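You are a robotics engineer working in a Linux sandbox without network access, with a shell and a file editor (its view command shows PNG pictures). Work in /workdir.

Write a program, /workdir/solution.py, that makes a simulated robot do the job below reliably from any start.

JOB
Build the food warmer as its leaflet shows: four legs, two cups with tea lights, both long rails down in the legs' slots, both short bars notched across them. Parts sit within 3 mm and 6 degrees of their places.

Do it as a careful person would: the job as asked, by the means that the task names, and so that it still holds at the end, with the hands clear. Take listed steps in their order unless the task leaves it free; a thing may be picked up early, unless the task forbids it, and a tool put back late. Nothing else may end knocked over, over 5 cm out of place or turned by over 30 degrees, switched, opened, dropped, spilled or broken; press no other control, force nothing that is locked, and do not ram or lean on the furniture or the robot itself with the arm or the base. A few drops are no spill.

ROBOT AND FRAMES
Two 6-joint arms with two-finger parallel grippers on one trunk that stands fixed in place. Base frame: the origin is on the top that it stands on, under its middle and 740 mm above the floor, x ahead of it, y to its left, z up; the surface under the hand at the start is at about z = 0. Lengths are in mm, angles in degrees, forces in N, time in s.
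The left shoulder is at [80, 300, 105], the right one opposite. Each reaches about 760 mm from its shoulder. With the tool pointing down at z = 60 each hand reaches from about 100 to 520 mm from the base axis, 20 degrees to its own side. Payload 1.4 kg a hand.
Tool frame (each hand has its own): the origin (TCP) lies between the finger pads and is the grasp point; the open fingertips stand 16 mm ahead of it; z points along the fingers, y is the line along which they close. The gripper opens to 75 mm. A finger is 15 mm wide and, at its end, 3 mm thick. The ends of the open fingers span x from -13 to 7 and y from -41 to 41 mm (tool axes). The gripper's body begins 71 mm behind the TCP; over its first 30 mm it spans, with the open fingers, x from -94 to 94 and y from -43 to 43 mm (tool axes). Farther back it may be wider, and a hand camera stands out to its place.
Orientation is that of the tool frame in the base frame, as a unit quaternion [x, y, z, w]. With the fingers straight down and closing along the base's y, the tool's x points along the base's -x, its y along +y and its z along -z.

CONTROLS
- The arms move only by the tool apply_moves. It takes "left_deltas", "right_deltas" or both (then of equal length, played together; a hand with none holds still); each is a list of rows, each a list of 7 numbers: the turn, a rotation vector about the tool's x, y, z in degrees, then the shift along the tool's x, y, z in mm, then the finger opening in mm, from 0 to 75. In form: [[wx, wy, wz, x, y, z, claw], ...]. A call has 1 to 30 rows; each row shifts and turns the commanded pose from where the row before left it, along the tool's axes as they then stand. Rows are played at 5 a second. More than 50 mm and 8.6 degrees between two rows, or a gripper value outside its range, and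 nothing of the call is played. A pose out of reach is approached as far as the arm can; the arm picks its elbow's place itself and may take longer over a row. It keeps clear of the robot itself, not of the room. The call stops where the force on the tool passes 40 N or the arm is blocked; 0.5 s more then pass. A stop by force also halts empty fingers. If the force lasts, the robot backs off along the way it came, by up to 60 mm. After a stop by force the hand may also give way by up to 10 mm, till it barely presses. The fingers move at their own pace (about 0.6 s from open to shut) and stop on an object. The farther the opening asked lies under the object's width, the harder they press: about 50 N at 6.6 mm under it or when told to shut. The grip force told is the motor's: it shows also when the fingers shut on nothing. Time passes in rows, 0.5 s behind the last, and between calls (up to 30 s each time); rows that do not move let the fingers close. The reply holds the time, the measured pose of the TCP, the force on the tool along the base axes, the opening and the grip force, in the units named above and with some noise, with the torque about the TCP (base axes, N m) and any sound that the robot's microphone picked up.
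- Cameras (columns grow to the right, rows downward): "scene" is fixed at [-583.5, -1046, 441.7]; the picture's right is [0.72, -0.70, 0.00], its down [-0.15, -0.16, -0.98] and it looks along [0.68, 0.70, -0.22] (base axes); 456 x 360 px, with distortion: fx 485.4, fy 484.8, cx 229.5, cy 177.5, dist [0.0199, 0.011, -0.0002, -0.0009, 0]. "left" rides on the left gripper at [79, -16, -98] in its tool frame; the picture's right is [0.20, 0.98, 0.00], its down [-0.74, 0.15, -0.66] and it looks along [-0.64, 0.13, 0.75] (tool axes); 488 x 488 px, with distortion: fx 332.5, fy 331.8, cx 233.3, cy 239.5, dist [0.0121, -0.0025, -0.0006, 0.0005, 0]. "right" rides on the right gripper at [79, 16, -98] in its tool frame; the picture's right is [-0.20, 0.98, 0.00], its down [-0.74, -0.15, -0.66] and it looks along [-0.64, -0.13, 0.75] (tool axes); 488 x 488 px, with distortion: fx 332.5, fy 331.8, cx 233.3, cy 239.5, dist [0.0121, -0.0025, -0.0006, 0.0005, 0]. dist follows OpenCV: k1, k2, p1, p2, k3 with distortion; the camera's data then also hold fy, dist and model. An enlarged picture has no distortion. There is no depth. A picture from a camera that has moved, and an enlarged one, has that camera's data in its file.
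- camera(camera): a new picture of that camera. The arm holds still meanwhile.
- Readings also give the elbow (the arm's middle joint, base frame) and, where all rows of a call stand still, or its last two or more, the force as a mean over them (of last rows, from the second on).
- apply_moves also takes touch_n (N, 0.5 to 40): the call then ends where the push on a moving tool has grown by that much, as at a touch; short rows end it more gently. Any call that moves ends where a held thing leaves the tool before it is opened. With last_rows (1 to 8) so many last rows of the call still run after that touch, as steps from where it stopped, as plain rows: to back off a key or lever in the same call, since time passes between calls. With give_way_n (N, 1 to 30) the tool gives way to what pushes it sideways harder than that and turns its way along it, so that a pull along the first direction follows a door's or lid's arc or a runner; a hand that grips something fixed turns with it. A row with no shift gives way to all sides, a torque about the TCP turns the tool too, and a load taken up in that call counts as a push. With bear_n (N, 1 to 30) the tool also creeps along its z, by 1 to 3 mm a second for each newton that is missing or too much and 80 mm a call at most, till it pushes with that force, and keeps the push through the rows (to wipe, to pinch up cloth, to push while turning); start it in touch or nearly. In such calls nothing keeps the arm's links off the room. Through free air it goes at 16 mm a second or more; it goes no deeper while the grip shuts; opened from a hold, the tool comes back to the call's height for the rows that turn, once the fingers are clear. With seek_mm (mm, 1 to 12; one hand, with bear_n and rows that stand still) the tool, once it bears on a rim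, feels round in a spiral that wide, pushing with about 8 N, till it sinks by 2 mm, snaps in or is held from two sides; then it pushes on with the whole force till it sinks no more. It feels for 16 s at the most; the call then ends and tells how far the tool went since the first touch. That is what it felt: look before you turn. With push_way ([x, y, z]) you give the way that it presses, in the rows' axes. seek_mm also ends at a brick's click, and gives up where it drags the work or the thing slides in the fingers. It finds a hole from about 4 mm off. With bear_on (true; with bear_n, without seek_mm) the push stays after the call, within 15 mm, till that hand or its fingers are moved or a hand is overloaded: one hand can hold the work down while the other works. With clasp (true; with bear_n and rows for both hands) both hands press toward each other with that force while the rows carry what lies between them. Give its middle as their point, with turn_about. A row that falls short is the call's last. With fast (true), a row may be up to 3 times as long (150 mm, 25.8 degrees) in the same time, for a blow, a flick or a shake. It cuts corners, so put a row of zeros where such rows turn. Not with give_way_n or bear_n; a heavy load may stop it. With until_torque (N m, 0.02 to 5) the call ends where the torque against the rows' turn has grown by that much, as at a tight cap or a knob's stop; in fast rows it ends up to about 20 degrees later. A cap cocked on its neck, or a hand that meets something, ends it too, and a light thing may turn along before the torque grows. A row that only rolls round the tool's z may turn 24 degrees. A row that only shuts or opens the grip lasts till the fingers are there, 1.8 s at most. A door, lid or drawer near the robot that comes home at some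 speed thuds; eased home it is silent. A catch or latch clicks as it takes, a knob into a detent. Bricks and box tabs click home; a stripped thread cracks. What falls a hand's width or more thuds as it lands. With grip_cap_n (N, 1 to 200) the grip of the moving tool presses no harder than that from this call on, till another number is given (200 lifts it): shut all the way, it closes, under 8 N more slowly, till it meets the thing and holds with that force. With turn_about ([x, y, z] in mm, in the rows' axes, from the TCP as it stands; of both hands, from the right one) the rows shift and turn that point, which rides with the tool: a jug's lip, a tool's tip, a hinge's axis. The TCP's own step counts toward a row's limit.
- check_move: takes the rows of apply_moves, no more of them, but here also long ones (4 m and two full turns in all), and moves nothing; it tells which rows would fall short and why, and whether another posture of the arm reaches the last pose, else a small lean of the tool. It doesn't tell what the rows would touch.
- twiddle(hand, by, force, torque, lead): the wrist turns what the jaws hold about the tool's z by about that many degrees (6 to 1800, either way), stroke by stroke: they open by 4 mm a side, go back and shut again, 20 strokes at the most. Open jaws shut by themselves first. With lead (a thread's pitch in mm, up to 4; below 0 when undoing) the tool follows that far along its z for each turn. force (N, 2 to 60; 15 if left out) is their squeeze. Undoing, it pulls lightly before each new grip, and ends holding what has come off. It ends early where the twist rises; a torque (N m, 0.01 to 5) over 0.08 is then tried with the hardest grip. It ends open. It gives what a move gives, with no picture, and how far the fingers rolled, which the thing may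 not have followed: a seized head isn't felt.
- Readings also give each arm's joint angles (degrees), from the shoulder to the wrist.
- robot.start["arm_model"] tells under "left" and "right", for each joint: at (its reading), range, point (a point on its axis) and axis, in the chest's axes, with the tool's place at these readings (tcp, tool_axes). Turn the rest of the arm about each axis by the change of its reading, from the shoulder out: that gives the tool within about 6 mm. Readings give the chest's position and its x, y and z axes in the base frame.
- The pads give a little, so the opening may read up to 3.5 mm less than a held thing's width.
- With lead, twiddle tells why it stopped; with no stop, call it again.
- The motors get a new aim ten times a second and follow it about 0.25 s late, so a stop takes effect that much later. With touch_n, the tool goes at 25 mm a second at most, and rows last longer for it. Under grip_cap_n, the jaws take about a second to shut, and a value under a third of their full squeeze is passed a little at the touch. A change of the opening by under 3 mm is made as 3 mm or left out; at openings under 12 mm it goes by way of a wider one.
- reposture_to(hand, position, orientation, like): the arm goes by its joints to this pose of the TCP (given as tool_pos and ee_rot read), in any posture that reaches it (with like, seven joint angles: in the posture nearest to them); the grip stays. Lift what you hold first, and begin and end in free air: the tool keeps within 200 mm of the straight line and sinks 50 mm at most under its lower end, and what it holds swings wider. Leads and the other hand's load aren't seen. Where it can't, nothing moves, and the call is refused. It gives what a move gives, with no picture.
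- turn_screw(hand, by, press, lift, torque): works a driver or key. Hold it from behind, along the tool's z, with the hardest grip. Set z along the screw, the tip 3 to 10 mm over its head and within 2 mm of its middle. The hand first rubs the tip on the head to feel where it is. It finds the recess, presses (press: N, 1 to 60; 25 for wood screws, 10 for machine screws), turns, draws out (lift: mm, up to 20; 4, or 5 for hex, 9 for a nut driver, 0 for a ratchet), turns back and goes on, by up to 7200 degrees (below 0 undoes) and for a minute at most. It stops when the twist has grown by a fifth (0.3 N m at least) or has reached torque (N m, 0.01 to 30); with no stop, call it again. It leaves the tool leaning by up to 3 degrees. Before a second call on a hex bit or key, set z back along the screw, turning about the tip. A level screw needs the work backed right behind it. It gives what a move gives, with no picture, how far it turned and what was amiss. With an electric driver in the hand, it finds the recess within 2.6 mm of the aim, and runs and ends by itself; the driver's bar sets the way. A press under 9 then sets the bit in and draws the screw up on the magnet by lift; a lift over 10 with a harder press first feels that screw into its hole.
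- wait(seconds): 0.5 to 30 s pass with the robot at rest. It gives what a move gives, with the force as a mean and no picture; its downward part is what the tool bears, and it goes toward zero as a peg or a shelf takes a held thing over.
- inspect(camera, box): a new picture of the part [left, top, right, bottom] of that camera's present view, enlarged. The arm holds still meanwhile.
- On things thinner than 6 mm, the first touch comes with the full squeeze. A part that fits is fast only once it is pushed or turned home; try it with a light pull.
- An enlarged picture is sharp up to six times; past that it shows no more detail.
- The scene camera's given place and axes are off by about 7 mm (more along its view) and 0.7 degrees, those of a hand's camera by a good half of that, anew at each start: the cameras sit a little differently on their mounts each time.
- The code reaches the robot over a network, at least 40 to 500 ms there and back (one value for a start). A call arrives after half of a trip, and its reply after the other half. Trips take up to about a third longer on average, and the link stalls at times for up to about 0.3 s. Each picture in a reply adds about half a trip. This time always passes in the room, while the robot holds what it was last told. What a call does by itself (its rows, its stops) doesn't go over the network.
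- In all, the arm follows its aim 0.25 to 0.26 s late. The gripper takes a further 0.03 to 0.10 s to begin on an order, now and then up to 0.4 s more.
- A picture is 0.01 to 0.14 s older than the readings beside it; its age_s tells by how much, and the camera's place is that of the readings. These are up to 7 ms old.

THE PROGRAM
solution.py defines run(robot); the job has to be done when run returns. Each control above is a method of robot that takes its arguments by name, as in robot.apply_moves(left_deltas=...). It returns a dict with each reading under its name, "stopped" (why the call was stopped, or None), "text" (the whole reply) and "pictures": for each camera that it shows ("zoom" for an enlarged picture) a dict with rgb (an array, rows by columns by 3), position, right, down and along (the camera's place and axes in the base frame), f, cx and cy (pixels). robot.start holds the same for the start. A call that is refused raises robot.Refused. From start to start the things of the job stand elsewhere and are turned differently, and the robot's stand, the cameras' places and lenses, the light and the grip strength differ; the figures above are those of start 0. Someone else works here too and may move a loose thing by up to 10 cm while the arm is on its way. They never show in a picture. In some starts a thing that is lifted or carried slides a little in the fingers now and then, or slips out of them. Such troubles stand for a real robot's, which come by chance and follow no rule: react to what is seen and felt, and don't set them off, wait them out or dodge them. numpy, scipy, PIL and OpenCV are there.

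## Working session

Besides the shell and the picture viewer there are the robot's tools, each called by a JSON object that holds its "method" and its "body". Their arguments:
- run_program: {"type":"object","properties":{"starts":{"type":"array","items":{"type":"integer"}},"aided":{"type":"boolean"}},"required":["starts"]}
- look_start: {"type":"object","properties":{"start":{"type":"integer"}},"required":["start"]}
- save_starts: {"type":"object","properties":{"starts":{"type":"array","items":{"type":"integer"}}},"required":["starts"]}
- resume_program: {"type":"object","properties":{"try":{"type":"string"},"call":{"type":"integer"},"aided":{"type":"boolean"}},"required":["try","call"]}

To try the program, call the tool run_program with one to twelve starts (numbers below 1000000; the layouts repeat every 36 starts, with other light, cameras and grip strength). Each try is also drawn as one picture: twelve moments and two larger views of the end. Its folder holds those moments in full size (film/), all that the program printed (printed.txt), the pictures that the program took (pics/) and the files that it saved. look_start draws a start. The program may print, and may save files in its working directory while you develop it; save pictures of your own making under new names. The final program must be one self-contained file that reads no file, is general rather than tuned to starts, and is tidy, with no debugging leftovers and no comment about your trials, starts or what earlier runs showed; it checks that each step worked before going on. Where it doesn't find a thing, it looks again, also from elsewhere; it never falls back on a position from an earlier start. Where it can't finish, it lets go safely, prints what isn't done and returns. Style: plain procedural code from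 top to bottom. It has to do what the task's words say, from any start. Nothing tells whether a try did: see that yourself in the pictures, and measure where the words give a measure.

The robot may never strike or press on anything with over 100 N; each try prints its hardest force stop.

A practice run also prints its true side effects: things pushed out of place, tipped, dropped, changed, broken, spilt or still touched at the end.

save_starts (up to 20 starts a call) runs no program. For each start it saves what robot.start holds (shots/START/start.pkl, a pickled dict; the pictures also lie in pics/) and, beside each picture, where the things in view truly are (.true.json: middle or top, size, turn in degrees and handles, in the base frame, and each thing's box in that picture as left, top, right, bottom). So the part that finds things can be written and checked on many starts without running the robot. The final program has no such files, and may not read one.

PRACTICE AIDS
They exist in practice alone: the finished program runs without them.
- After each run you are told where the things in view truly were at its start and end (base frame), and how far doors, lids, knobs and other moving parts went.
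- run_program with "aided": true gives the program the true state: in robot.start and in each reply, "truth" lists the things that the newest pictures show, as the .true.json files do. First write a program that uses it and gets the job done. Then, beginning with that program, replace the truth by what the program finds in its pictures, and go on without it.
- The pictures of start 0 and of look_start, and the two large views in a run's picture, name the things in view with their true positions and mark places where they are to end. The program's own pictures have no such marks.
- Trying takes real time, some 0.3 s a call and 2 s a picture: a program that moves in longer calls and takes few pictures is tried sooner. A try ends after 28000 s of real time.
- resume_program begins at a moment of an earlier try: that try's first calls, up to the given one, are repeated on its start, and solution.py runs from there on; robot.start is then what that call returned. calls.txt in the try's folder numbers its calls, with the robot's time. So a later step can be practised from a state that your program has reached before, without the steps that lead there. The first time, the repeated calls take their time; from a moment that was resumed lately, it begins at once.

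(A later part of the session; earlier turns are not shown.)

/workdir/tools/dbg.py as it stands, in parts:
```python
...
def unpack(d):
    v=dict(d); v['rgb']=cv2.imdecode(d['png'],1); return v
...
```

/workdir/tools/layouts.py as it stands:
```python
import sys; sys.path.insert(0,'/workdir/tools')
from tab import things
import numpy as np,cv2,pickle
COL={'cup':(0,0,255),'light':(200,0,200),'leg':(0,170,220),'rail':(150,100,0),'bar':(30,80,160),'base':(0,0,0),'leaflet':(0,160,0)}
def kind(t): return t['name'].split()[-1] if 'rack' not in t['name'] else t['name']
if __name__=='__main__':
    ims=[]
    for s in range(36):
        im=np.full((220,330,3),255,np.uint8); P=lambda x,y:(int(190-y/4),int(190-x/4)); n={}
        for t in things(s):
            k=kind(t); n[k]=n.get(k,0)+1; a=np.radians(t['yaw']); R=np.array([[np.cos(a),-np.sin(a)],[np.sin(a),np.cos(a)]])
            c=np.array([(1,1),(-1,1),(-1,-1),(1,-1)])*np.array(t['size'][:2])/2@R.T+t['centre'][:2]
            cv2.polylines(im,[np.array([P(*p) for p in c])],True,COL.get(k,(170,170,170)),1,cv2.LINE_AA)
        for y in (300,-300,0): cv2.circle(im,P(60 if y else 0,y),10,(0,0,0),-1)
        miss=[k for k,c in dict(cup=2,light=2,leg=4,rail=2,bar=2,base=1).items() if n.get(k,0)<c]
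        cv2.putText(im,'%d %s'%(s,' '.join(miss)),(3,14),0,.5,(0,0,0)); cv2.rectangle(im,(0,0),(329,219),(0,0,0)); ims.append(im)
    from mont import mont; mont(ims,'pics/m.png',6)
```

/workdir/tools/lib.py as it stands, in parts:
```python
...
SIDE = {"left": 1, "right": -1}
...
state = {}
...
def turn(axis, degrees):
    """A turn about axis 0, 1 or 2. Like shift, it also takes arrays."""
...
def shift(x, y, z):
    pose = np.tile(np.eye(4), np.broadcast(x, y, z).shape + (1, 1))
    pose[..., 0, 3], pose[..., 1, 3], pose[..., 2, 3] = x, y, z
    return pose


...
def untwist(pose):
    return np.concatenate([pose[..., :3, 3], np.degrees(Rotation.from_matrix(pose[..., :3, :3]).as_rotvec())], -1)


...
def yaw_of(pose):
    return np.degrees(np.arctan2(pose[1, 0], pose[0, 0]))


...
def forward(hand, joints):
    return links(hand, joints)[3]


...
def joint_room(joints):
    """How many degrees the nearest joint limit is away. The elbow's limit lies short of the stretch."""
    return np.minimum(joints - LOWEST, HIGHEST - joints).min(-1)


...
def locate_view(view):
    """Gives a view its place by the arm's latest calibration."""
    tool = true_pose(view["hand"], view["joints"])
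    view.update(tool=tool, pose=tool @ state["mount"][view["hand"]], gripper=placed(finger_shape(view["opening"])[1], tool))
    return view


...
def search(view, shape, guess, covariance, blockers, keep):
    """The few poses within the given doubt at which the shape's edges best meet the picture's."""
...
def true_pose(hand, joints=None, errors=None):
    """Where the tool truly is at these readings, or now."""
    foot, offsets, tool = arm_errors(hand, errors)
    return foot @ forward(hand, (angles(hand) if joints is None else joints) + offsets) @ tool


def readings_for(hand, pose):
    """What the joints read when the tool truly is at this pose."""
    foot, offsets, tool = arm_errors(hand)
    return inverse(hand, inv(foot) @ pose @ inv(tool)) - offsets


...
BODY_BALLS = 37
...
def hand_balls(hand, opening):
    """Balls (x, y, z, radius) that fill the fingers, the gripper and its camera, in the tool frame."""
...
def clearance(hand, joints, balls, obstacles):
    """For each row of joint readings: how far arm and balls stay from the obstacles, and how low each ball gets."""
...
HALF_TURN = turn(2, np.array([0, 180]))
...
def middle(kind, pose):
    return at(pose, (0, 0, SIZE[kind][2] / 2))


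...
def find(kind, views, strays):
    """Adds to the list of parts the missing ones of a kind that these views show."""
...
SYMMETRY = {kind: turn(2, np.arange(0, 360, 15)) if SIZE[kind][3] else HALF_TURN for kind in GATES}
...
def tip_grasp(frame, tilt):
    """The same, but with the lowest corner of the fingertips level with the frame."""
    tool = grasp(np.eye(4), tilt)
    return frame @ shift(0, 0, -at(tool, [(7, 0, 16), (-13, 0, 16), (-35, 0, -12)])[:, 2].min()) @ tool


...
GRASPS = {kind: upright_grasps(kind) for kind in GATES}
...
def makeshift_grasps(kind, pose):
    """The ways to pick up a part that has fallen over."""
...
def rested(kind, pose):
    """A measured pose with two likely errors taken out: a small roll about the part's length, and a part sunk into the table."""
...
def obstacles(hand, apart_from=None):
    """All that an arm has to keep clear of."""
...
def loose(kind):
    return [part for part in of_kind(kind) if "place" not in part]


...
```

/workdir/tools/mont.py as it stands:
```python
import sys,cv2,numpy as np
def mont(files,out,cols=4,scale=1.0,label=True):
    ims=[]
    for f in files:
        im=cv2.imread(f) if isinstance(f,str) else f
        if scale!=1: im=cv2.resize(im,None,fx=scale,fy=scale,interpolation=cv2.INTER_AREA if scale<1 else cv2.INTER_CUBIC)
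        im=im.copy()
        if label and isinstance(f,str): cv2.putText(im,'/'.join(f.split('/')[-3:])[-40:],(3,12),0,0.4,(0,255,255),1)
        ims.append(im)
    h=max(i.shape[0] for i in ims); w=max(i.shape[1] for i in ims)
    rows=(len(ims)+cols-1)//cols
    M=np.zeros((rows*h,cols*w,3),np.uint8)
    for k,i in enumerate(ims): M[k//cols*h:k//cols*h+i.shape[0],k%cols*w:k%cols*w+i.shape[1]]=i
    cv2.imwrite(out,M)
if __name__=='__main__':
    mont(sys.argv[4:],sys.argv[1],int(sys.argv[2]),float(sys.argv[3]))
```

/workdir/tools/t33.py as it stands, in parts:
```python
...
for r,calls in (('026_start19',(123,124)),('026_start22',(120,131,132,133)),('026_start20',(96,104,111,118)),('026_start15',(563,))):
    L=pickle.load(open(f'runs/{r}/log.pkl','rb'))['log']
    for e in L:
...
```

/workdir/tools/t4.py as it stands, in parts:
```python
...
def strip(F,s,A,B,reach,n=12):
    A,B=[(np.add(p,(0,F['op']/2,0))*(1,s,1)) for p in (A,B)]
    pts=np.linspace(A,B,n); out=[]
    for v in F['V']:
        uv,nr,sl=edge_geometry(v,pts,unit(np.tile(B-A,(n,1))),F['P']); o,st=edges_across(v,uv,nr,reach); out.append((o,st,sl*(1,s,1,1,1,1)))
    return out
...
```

View /workdir/pics/m.png

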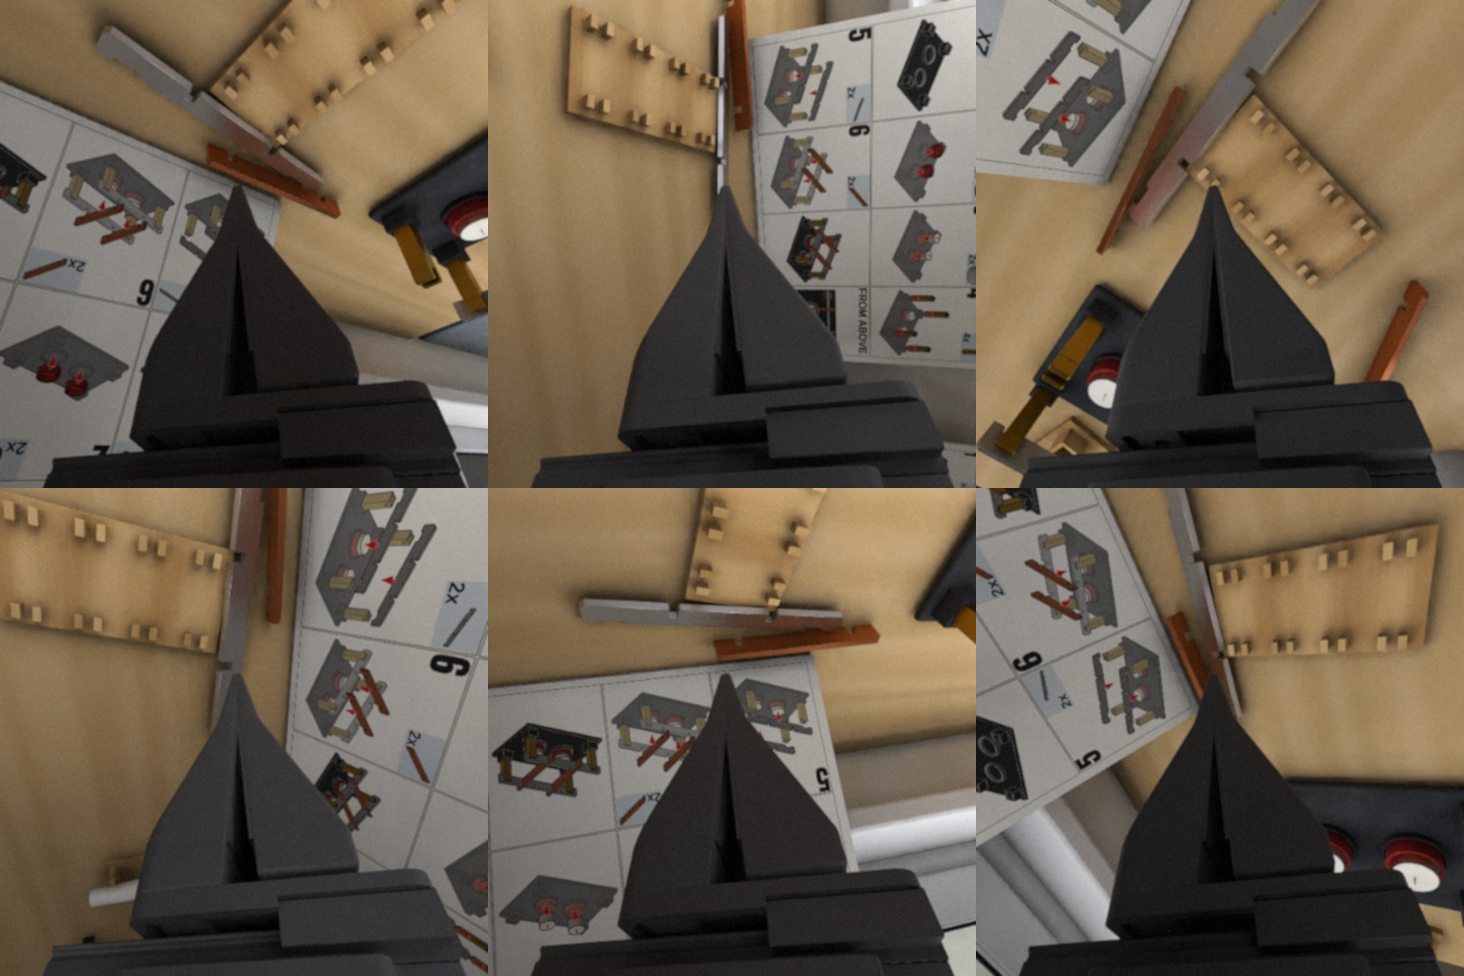

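```bash
cd /workdir && cat tools/sv.py | head -30; cat > tools/t34.py <<'E'
from sv import *
np.set_printoptions(precision=0,suppress=True,linewidth=170)
def load(r,n):
    d=pickle.load(open(f'runs/{r}/ck/{n:04d}.pkl','rb')); state.clear(); state.update(d['state']); dbg.TRUTH[:]=d['truth']; return d
def why(hand,part,tools,opening):
    q=readings_for(hand,tools); room=np.minimum(joint_room(q),joint_room(readings_for(hand,shift(0,0,30)@tools))); B=hand_balls(hand,opening); bl=obstacles(hand,part)
    ok=room>1
    if not ok.any(): print(hand,'no posture'); return
    gaps,lows=clearance(hand,q[ok],B,bl); per=np.array([clearance(hand,q[ok],B,[b])[0] for b in bl])
    tot=np.minimum(gaps,np.minimum(lows[:,:BODY_BALLS].min(1)-6,lows.min(1)+5))
    for i in np.argsort(-tot)[:4]: print(hand,ok.sum(),'q',q[ok][i],'tool',tools[ok][i][:3,3],'gap',gaps[i].round(),'by',inv(bl[per[:,i].argmin()][0])[:3,3],'low',lows[i].min().round(),'body',lows[i,:BODY_BALLS].min().round())
if __name__=='__main__':
    load('027_start33',470); d=pickle.load(open('runs/027_start33/looked_0479.pkl','rb')); state.update(d['state']); V=[locate_view(dbg.unpack(v)) for v in d['views']]; find('rail',V,True)
    part=loose('rail')[0]; pickle.dump(dict(state=dict(state),truth=dbg.TRUTH),open('runs/027_start33/ck/9999.pkl','wb'))
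    P=rested('rail',part['pose']); print(P.round(2)*[100,100,100,1]); print([inv(b[0])[:3,3] for b in state['fixtures']])
    g,dr=makeshift_grasps('rail',P)
    for h in SIDE: why(h,part,P@g,36)
    top=shift(*middle('rail',P))@turn(2,yaw_of(P))
    T=np.array([tip_grasp(top@s@shift(x,0,-4),t) for s in HALF_TURN for x in (-90,-62,-24,0,24,62,90) for t in range(-49,50,7)])
    for h in SIDE: why(h,part,T,36)
E
cd tools && python t34.py
```

```text
import sys,glob,pickle,time,os; sys.path.insert(0,'/workdir/tools'); os.chdir('/workdir')
from lib import *
from layouts import kind as kind_of
from mont import mont
dbg.SAVE[0]=False; QUIET=[True]
_say=dbg.say; dbg.say=lambda *a: None if QUIET[0] else _say(*a)
FILES=sorted(glob.glob('runs/*/survey.pkl'))
def tpose(t):
    P=shift(*t['centre'])@turn(2,t['yaw'])
    if t['tilt']>45: P=P@turn(0,t['tilt'])
    return P@shift(0,0,-t['size'][2]/2)
def load(f):
    d=pickle.load(open(f,'rb')); state.clear()
    state.update(joints={}, opening={}, mount=dict(d['mount']), errors=np.zeros(39), parts=[], held={}, play={hand: np.zeros(6) for hand in SIDE}, doubts=np.diag(np.square(ARM_DOUBT * 2 + [1000, 1000, 100])))
    V=[dbg.unpack(v) for v in d['views']]
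    return d,V
def truths(d,k): return [tpose(t) for t in d['truth'] if kind_of(t)==k]
def loadc(f):
    d,V=load(f); state.update(pickle.load(open(f.replace('survey','cal'),'rb'))); V=[locate_view(v) for v in V if v['focal']<350]
    return d,V
[[  14.  -47.  -87.  442.]
 [  99.    7.   12. -209.]
 [   1.  -88.   48.    3.]
 [   0.    0.    0.    1.]]
[array([ 589., -325.,  129.]), array([ 500., -667.,  108.]), array([ 300., -667.,   40.])]
left no posture
right 35 q [ -5.  48. -13.  81.  38.  93.] tool [ 442. -200.   27.] gap -17.0 by [ 500. -667.  108.] low -5.0 body 7.0
right 35 q [ -5.  48. -12.  81.  38.  93.] tool [ 441. -200.   25.] gap -17.0 by [ 589. -325.  129.] low -7.0 body 5.0
right 35 q [  1.  48. -19.  80.  53. -79.] tool [ 441. -193.   22.] gap -18.0 by [ 589. -325.  129.] low -1.0 body 10.0
right 35 q [  1.  48. -19.  80.  53. -79.] tool [ 440. -192.   21.] gap -18.0 by [ 589. -325.  129.] low -3.0 body 9.0
left 5 q [-43.  62. -47.  43. -38.  43.] tool [ 437. -175.   21.] gap -13.0 by [353.  77.   6.] low 4.0 body 4.0
left 5 q [-39.  55. -38.  49. -35.  51.] tool [ 446. -111.   22.] gap -16.0 by [437.  12.  57.] low 5.0 body 21.0
left 5 q [-37.  51. -27.  38. -42.  49.] tool [ 446. -110.   21.] gap -19.0 by [437.  12.  18.] low 4.0 body 4.0
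left 5 q [-42.  60. -48.  52. -34.  48.] tool [ 442. -138.   22.] gap -24.0 by [437.  12.  57.] low 5.0 body 21.0
right 153 q [-2. 23. 14. 51. 15. 96.] tool [ 428. -231.   24.] gap 11.0 by [ 500. -667.  108.] low 5.0 body 62.0
right 153 q [ 17.  33.  -0.  64. -12. -65.] tool [ 423. -268.   24.] gap 11.0 by [ 461. -130.   13.] low 5.0 body 62.0
right 153 q [ 15.  33.  -3.  74. -31. 116.] tool [ 424. -262.   22.] gap 13.0 by [ 461. -130.   13.] low 5.0 body 39.0
right 153 q [ 11.  30.   2.  71. -32. 112.] tool [ 420. -290.   22.] gap 14.0 by [ 461. -130.   13.] low 5.0 body 39.0
```

```bash
cd /workdir && cat > tools/sumr.py <<'E'
import sys,re,glob,collections,numpy as np
C=collections.defaultdict(list); bad=[]
for pat in sys.argv[1:]:
  for d in sorted(glob.glob(f'runs/{pat}_start*')):
    n=0; seq=[]; q=None
    for l in open(d+'/dbg.txt'):
        if 'gripped' in l: n=0; seq=[]
        if 'travel' in l and not seq: q=l.split('[')[-1].strip()[:-1].split(); hand=l.split('travel ')[1][0]
        m=re.search(r'PASSED (\w+) (\S+) height (\S+) \[(.*)\]',l)
        if m: n+=1; seq.append('%s/%.0f'%(m[3],float(m[4].split()[2]))); kind=m[1]
        if n and ('CHECK' in l or 'CK' in l and 'held []' in l):
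            C[kind].append(n)
            if n>1: bad.append((kind,d[5:],l[1:4],hand,np.array(q,float).round().astype(int).tolist(),seq))
            n=0; seq=[]
for k,v in C.items(): print(k,len(v),sorted(collections.Counter(v).items()))
for b in sorted(bad): print(*b)
E
python tools/sumr.py 026 027
```

```text
cup 48 [(1, 48)]
light 48 [(1, 48)]
leg 107 [(1, 106), (3, 1)]
rail 41 [(1, 34), (2, 5), (3, 1), (7, 1)]
bar 44 [(1, 40), (2, 4)]
bar 026_start16 499 r [68, 22, -26, 84, -19, 67] ['12.83/12', '1.13/1']
bar 026_start16 554 r [58, 8, -9, 83, -11, 58] ['10.58/8', '0.03/-0']
bar 027_start25 575 r [45, 26, -31, 84, -6, 50] ['10.10/10', '-0.49/-1']
bar 027_start26 687 l [-13, 35, -42, 84, -30, 64] ['12.05/11', '1.79/1']
leg 026_start8 547 r [54, 53, -65, 83, -26, 49] ['11.30/11', '14.46/14', '12.70/13']
rail 026_start15 513 r [59, 32, -36, 68, 15, -29] ['5.65/2', '1.89/2']
rail 026_start18 599 r [42, 36, -43, 79, -11, 29] ['3.13/3', '-0.51/-1']
rail 026_start19 748 r [49, 25, -27, 74, -15, 43] ['3.27/-0', '1.61/1']
rail 026_start9 510 r [78, 29, -33, 70, -2, 12] ['3.80/3', '0.91/-1']
rail 027_start23 450 r [61, 42, -53, 81, -30, 58] ['4.09/4', '0.54/-0']
rail 027_start24 470 l [-28, 27, -29, 74, 8, -30] ['3.54/2', '2.12/0', '0.10/-0']
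rail 027_start28 604 r [41, 43, -58, 82, 16, -48] ['11.00/6', '14.57/10', '13.72/10', '13.47/10', '17.49/12', '12.78/13', '0.69/-0']
```

```bash
cd /workdir && grep -h "errors" runs/027_start{28,32,26}/dbg.txt | cut -c1-330; grep PARTS runs/027_start28/dbg.txt | grep -o "bar([^)]*) e\[[^]]*\] y[-0-9]* t[0-9]*\|base.*"; cat > tools/t35.py <<'E'
from t34 import *
load('027_start28',679); dbg.say=lambda *a:print(*a)
part=loose('bar')[0]; print(dbg.off('bar',part['pose']), state['errors'][18:24])
g,dr=GRASPS['bar']; T=(part['pose']@SYMMETRY['bar'][:,None]@g).reshape(-1,4,4)
for h in SIDE: why(h,part,T,26)
E
cd tools; python t35.py
```

```text
[ 83  483s] errors [-2.27  2.57 -1.31  0.31 -0.52 -0.   -1.6   0.36 -0.13  0.53 -0.95  1.74 -1.13 -0.17 -0.31  0.08 -0.3   0.04] [ 3.12 -2.13 -2.3  -0.82 -0.39 -0.   -1.59  0.42  1.06  5.73 -0.39  2.13 -0.8   0.03 -0.42 -0.01 -0.18  0.04]
[ 85  411s] errors [ 1.13  0.98 -1.87 -0.25 -0.85  0.    0.67  0.33  0.4   2.74  0.12 -3.65 -1.07 -0.43 -0.23  0.17 -0.34 -0.04] [-1.18  1.38  1.63 -0.01 -0.83  0.    1.31  0.68  1.07  0.19 -2.7   1.49 -0.8  -0.51 -0.09  0.04 -0.23  0.06]
[ 83  299s] errors [-4.06  3.89  0.21  0.34 -0.63 -0.   -1.14  0.39  0.07 -2.56 -2.04 -0.99 -0.68  0.05 -0.35  0.04 -0.16 -0.02] [ 2.75 -2.21 -0.85 -0.26 -0.22 -0.   -1.04  1.16 -0.42  4.02 -1.41 -0.8  -0.29 -0.44  0.1  -0.15 -0.07  0.01]
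bar(110,-274) e[-21.  -2.   0.] y-2 t0
bar(258,-267) e[-19.  -6.  -3.] y-2 t0
base [355.93  33.74 -92.81]
bar(360,75) e[-9. -9.  0.] y-2 t1
base [356.66  33.83 -93.27]
bar(360,75) e[-9. -9.  0.] y-2 t1
bar(109,-273) e[-22.  -1.   4.] y-1 t0
base [356.66  33.83 -93.27]
bar(360,75) e[-9. -9.  0.] y-2 t1
base [356.66  33.83 -93.27]
bar(360,75) e[-9. -9.  0.] y-2 t1
bar(117,-250) e[-14.  22.  46.] y11 t50
base [356.66  33.83 -93.27]Traceback (most recent call last):
  File "/workdir/tools/t35.py", line 3, in <module>
    part=loose('bar')[0]; print(dbg.off('bar',part['pose']), state['errors'][18:24])
         ~~~~~~~~~~~~^^^
IndexError: list index out of range
```

```bash
cd /workdir && cat > tools/t36.py <<'E'
from sv import *
import re
np.set_printoptions(precision=0,suppress=True,linewidth=170)
R=[]
for d in sorted(glob.glob('runs/02[67]_start*')):
    e=None; L=pickle.load(open(d+'/log.pkl','rb'))['log']; byc={x['call']:x for x in L}; rows=[]
    for l in open(d+'/dbg.txt'):
        m=re.search(r'sight \S+ \w+\(.*\) e\[(.*?)\]',l)
        if m: e=np.array(m[1].split(),float)
        if 'gripped' in l and e is not None and norm(e)<40:
            c=int(l[1:l.index(' ',3)].strip()); f=d+'/ck/%04d.pkl'%(c+1)
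            if os.path.exists(f):
                state.clear(); state.update(pickle.load(open(f,'rb'))['state'])
                if not state['held']: continue
                h=list(state['held'])[0]; q=byc[c]['q'][h]; T,F=true_pose(h,q),forward(h,q); dd=T[:3,3]-F[:3,3]
                Rz=turn(2,q[0])[:3,:3]; rot=untwist(T@inv(F))[3:]@Rz
                rows.append((h,dd@Rz,e@Rz,rot,q))
    for h in SIDE:
        r=[x for x in rows if x[0]==h]
        if r:
            dm,em,ro=(np.mean([x[i] for x in r],0) for i in (1,2,3)); R.append((dm,em,ro))
            print(d[5:],h[0],len(r),'model',dm,'e',em,'real',dm-em,'sd',np.std([x[1]-x[2] for x in r],0),'rot',ro.round(1).tolist())
R=np.array(R); print('rms model',np.sqrt((R[:,0]**2).mean(0)),'e',np.sqrt((R[:,1]**2).mean(0)),'real',np.sqrt(((R[:,0]-R[:,1])**2).mean(0)),'mean real',(R[:,0]-R[:,1]).mean(0))
E
cd tools; python t36.py
```

```text
026_start1 l 14 model [-2.  2. -4.] e [ 0. -0.  0.] real [-3.  2. -4.] sd [3. 2. 4.] rot [0.5, 1.4, 0.7]
026_start1 r 6 model [ 3.  2. -0.] e [ 1.  1. -1.] real [2. 1. 1.] sd [2. 1. 2.] rot [-2.0, -2.0, 3.9]
026_start15 l 11 model [ 7. -5.  2.] e [ 7. -4.  0.] real [ 0. -1.  1.] sd [2. 3. 1.] rot [-0.5, -2.0, 0.3]
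026_start15 r 2 model [-5. -9. -2.] e [-4. -7.  0.] real [-1. -2. -2.] sd [1. 0. 0.] rot [-0.2, 1.4, -2.2]
026_start16 l 8 model [-9.  6. -4.] e [-7.  4.  0.] real [-1.  2. -5.] sd [2. 3. 2.] rot [-3.1, 2.6, 1.0]
026_start16 r 4 model [ 4.  5. -1.] e [ 4.  2. -1.] real [-0.  3.  0.] sd [3. 1. 0.] rot [0.2, -1.6, 4.0]
026_start17 l 7 model [17.  3.  6.] e [14.  9.  2.] real [ 3. -5.  3.] sd [3. 5. 3.] rot [0.4, -3.6, 1.8]
026_start18 l 12 model [ 4. -5.  1.] e [ 4. -3. -0.] real [ 0. -2.  1.] sd [2. 2. 3.] rot [-0.4, -1.4, -0.3]
026_start18 r 4 model [-5. -7. -2.] e [-4. -4. -1.] real [-1. -3. -1.] sd [2. 1. 2.] rot [-0.5, 1.5, -2.6]
026_start19 l 10 model [11. -8.  3.] e [ 9. -6.  1.] real [ 2. -2.  1.] sd [2. 6. 4.] rot [0.7, -3.7, -1.7]
026_start19 r 7 model [-11. -14.  -6.] e [-6. -6. -2.] real [-5. -8. -4.] sd [5. 3. 4.] rot [0.7, 3.1, -3.5]
026_start20 l 15 model [-4.  4. -2.] e [-2.  3.  0.] real [-2.  1. -2.] sd [2. 5. 1.] rot [1.8, 1.2, 0.7]
026_start21 l 10 model [-4.  6. -1.] e [-2.  6.  0.] real [-2. -1. -2.] sd [2. 3. 2.] rot [1.8, 1.0, -0.8]
026_start21 r 3 model [ 3.  4. -0.] e [ 2.  4. -1.] real [0. 1. 1.] sd [1. 1. 1.] rot [-0.8, -0.8, 0.4]
026_start22 l 7 model [-6.  1. -4.] e [-3. 14.  2.] real [ -3. -12.  -6.] sd [3. 3. 3.] rot [-3.5, 2.3, -0.4]
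026_start4 l 12 model [ 10. -16.   3.] e [  4. -20.   1.] real [6. 4. 2.] sd [5. 6. 2.] rot [-1.9, -3.4, -3.5]
026_start4 r 2 model [-24. -23. -28.] e [-10.  -2.  -4.] real [-14. -21. -24.] sd [6. 1. 6.] rot [-2.5, 6.5, -1.7]
026_start8 l 7 model [11. -5.  3.] e [ 7. -3.  2.] real [ 3. -2.  1.] sd [3. 4. 2.] rot [-1.5, -2.9, 1.0]
026_start8 r 1 model [ 2. -7.  2.] e [  1. -11.  -2.] real [2. 4. 4.] sd [0. 0. 0.] rot [-2.7, -0.6, -0.8]
026_start9 l 12 model [ 5. -9.  1.] e [ 4. -7.  1.] real [ 1. -2.  1.] sd [2. 2. 1.] rot [-0.4, -1.7, -3.0]
026_start9 r 2 model [-12. -13.  -2.] e [-5.  2.  0.] real [ -7. -15.  -2.] sd [1. 2. 0.] rot [-2.9, 3.1, -1.2]
027_start23 l 8 model [15. -9.  4.] e [12. -3.  2.] real [ 3. -6.  3.] sd [3. 5. 4.] rot [-0.1, -4.4, -1.2]
027_start23 r 4 model [ -5. -12.  -1.] e [-2. -9. -0.] real [-3. -4. -0.] sd [3. 3. 4.] rot [-0.3, 1.5, -2.5]
027_start24 l 12 model [-1.  2. -2.] e [-1.  1.  1.] real [ 0.  1. -3.] sd [2. 2. 2.] rot [1.9, -0.1, -2.5]
027_start25 l 9 model [-2. -2. -0.] e [-0. -2.  1.] real [-1.  1. -2.] sd [2. 2. 1.] rot [-0.2, 0.3, 0.3]
027_start25 r 3 model [-1. -3.  0.] e [-3. -5. -2.] real [1. 2. 2.] sd [2. 3. 2.] rot [-3.3, -0.6, 5.1]
027_start26 l 11 model [  5. -10.   2.] e [ 5. -8.  1.] real [ 1. -3.  1.] sd [3. 6. 4.] rot [-1.7, -2.5, -0.8]
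027_start26 r 1 model [-12. -14.  -8.] e [-12. -14.  -2.] real [-1. -0. -6.] sd [0. 0. 0.] rot [-1.7, 4.5, -0.5]
027_start27 l 8 model [  9. -11.   3.] e [ 8. -9.  1.] real [ 1. -3.  1.] sd [1. 4. 2.] rot [-2.1, -2.3, 1.8]
027_start27 r 4 model [ -7. -14.  -3.] e [-5. -7. -1.] real [-2. -7. -2.] sd [2. 5. 5.] rot [-3.0, 2.8, -2.4]
027_start28 l 7 model [ -5. -10.  -1.] e [ -4. -11.   1.] real [-1.  1. -2.] sd [1. 1. 1.] rot [-0.0, 0.3, -3.6]
027_start28 r 4 model [-27. -10.  -9.] e [-21.  -1.  -2.] real [-6. -9. -7.] sd [6. 9. 4.] rot [-1.0, 7.7, -3.7]
027_start29 l 9 model [  4. -10.   1.] e [ 3. -7.  1.] real [ 1. -2. -0.] sd [1. 2. 2.] rot [-0.9, -1.4, 0.5]
027_start29 r 3 model [-10. -11.  -3.] e [-10.  -9.  -0.] real [-0. -2. -3.] sd [0. 1. 3.] rot [-3.0, 2.5, 0.7]
027_start30 l 12 model [8. 4. 0.] e [5. 5. 1.] real [ 3. -1. -0.] sd [5. 3. 2.] rot [-3.1, -1.8, 3.8]
027_start31 l 12 model [13. -2.  1.] e [ 8. -2.  1.] real [ 5.  0. -0.] sd [6. 8. 2.] rot [2.8, -3.9, -5.3]
027_start32 l 10 model [-12.   2.  -4.] e [-6.  9.  2.] real [-6. -6. -6.] sd [4. 8. 4.] rot [-0.9, 2.9, 4.1]
027_start33 l 9 model [ 6. -3.  2.] e [ 4. -2.  1.] real [ 1. -1.  0.] sd [1. 2. 1.] rot [0.6, -1.9, -0.1]
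027_start33 r 1 model [-3. -4. -1.] e [-2. -5. -1.] real [-1.  0.  0.] sd [0. 0. 0.] rot [-0.7, 0.4, -1.0]
027_start34 l 11 model [ 9. -5.  1.] e [ 7. -5.  1.] real [2. 0. 0.] sd [2. 6. 3.] rot [1.9, -2.4, 0.6]
027_start34 r 1 model [-10. -11.  -2.] e [-4. -8.  0.] real [-5. -3. -2.] sd [0. 0. 0.] rot [-0.9, 2.8, -6.0]
rms model [10.  9.  5.] e [7. 7. 1.] real [4. 6. 5.] mean real [-1. -2. -1.]
```

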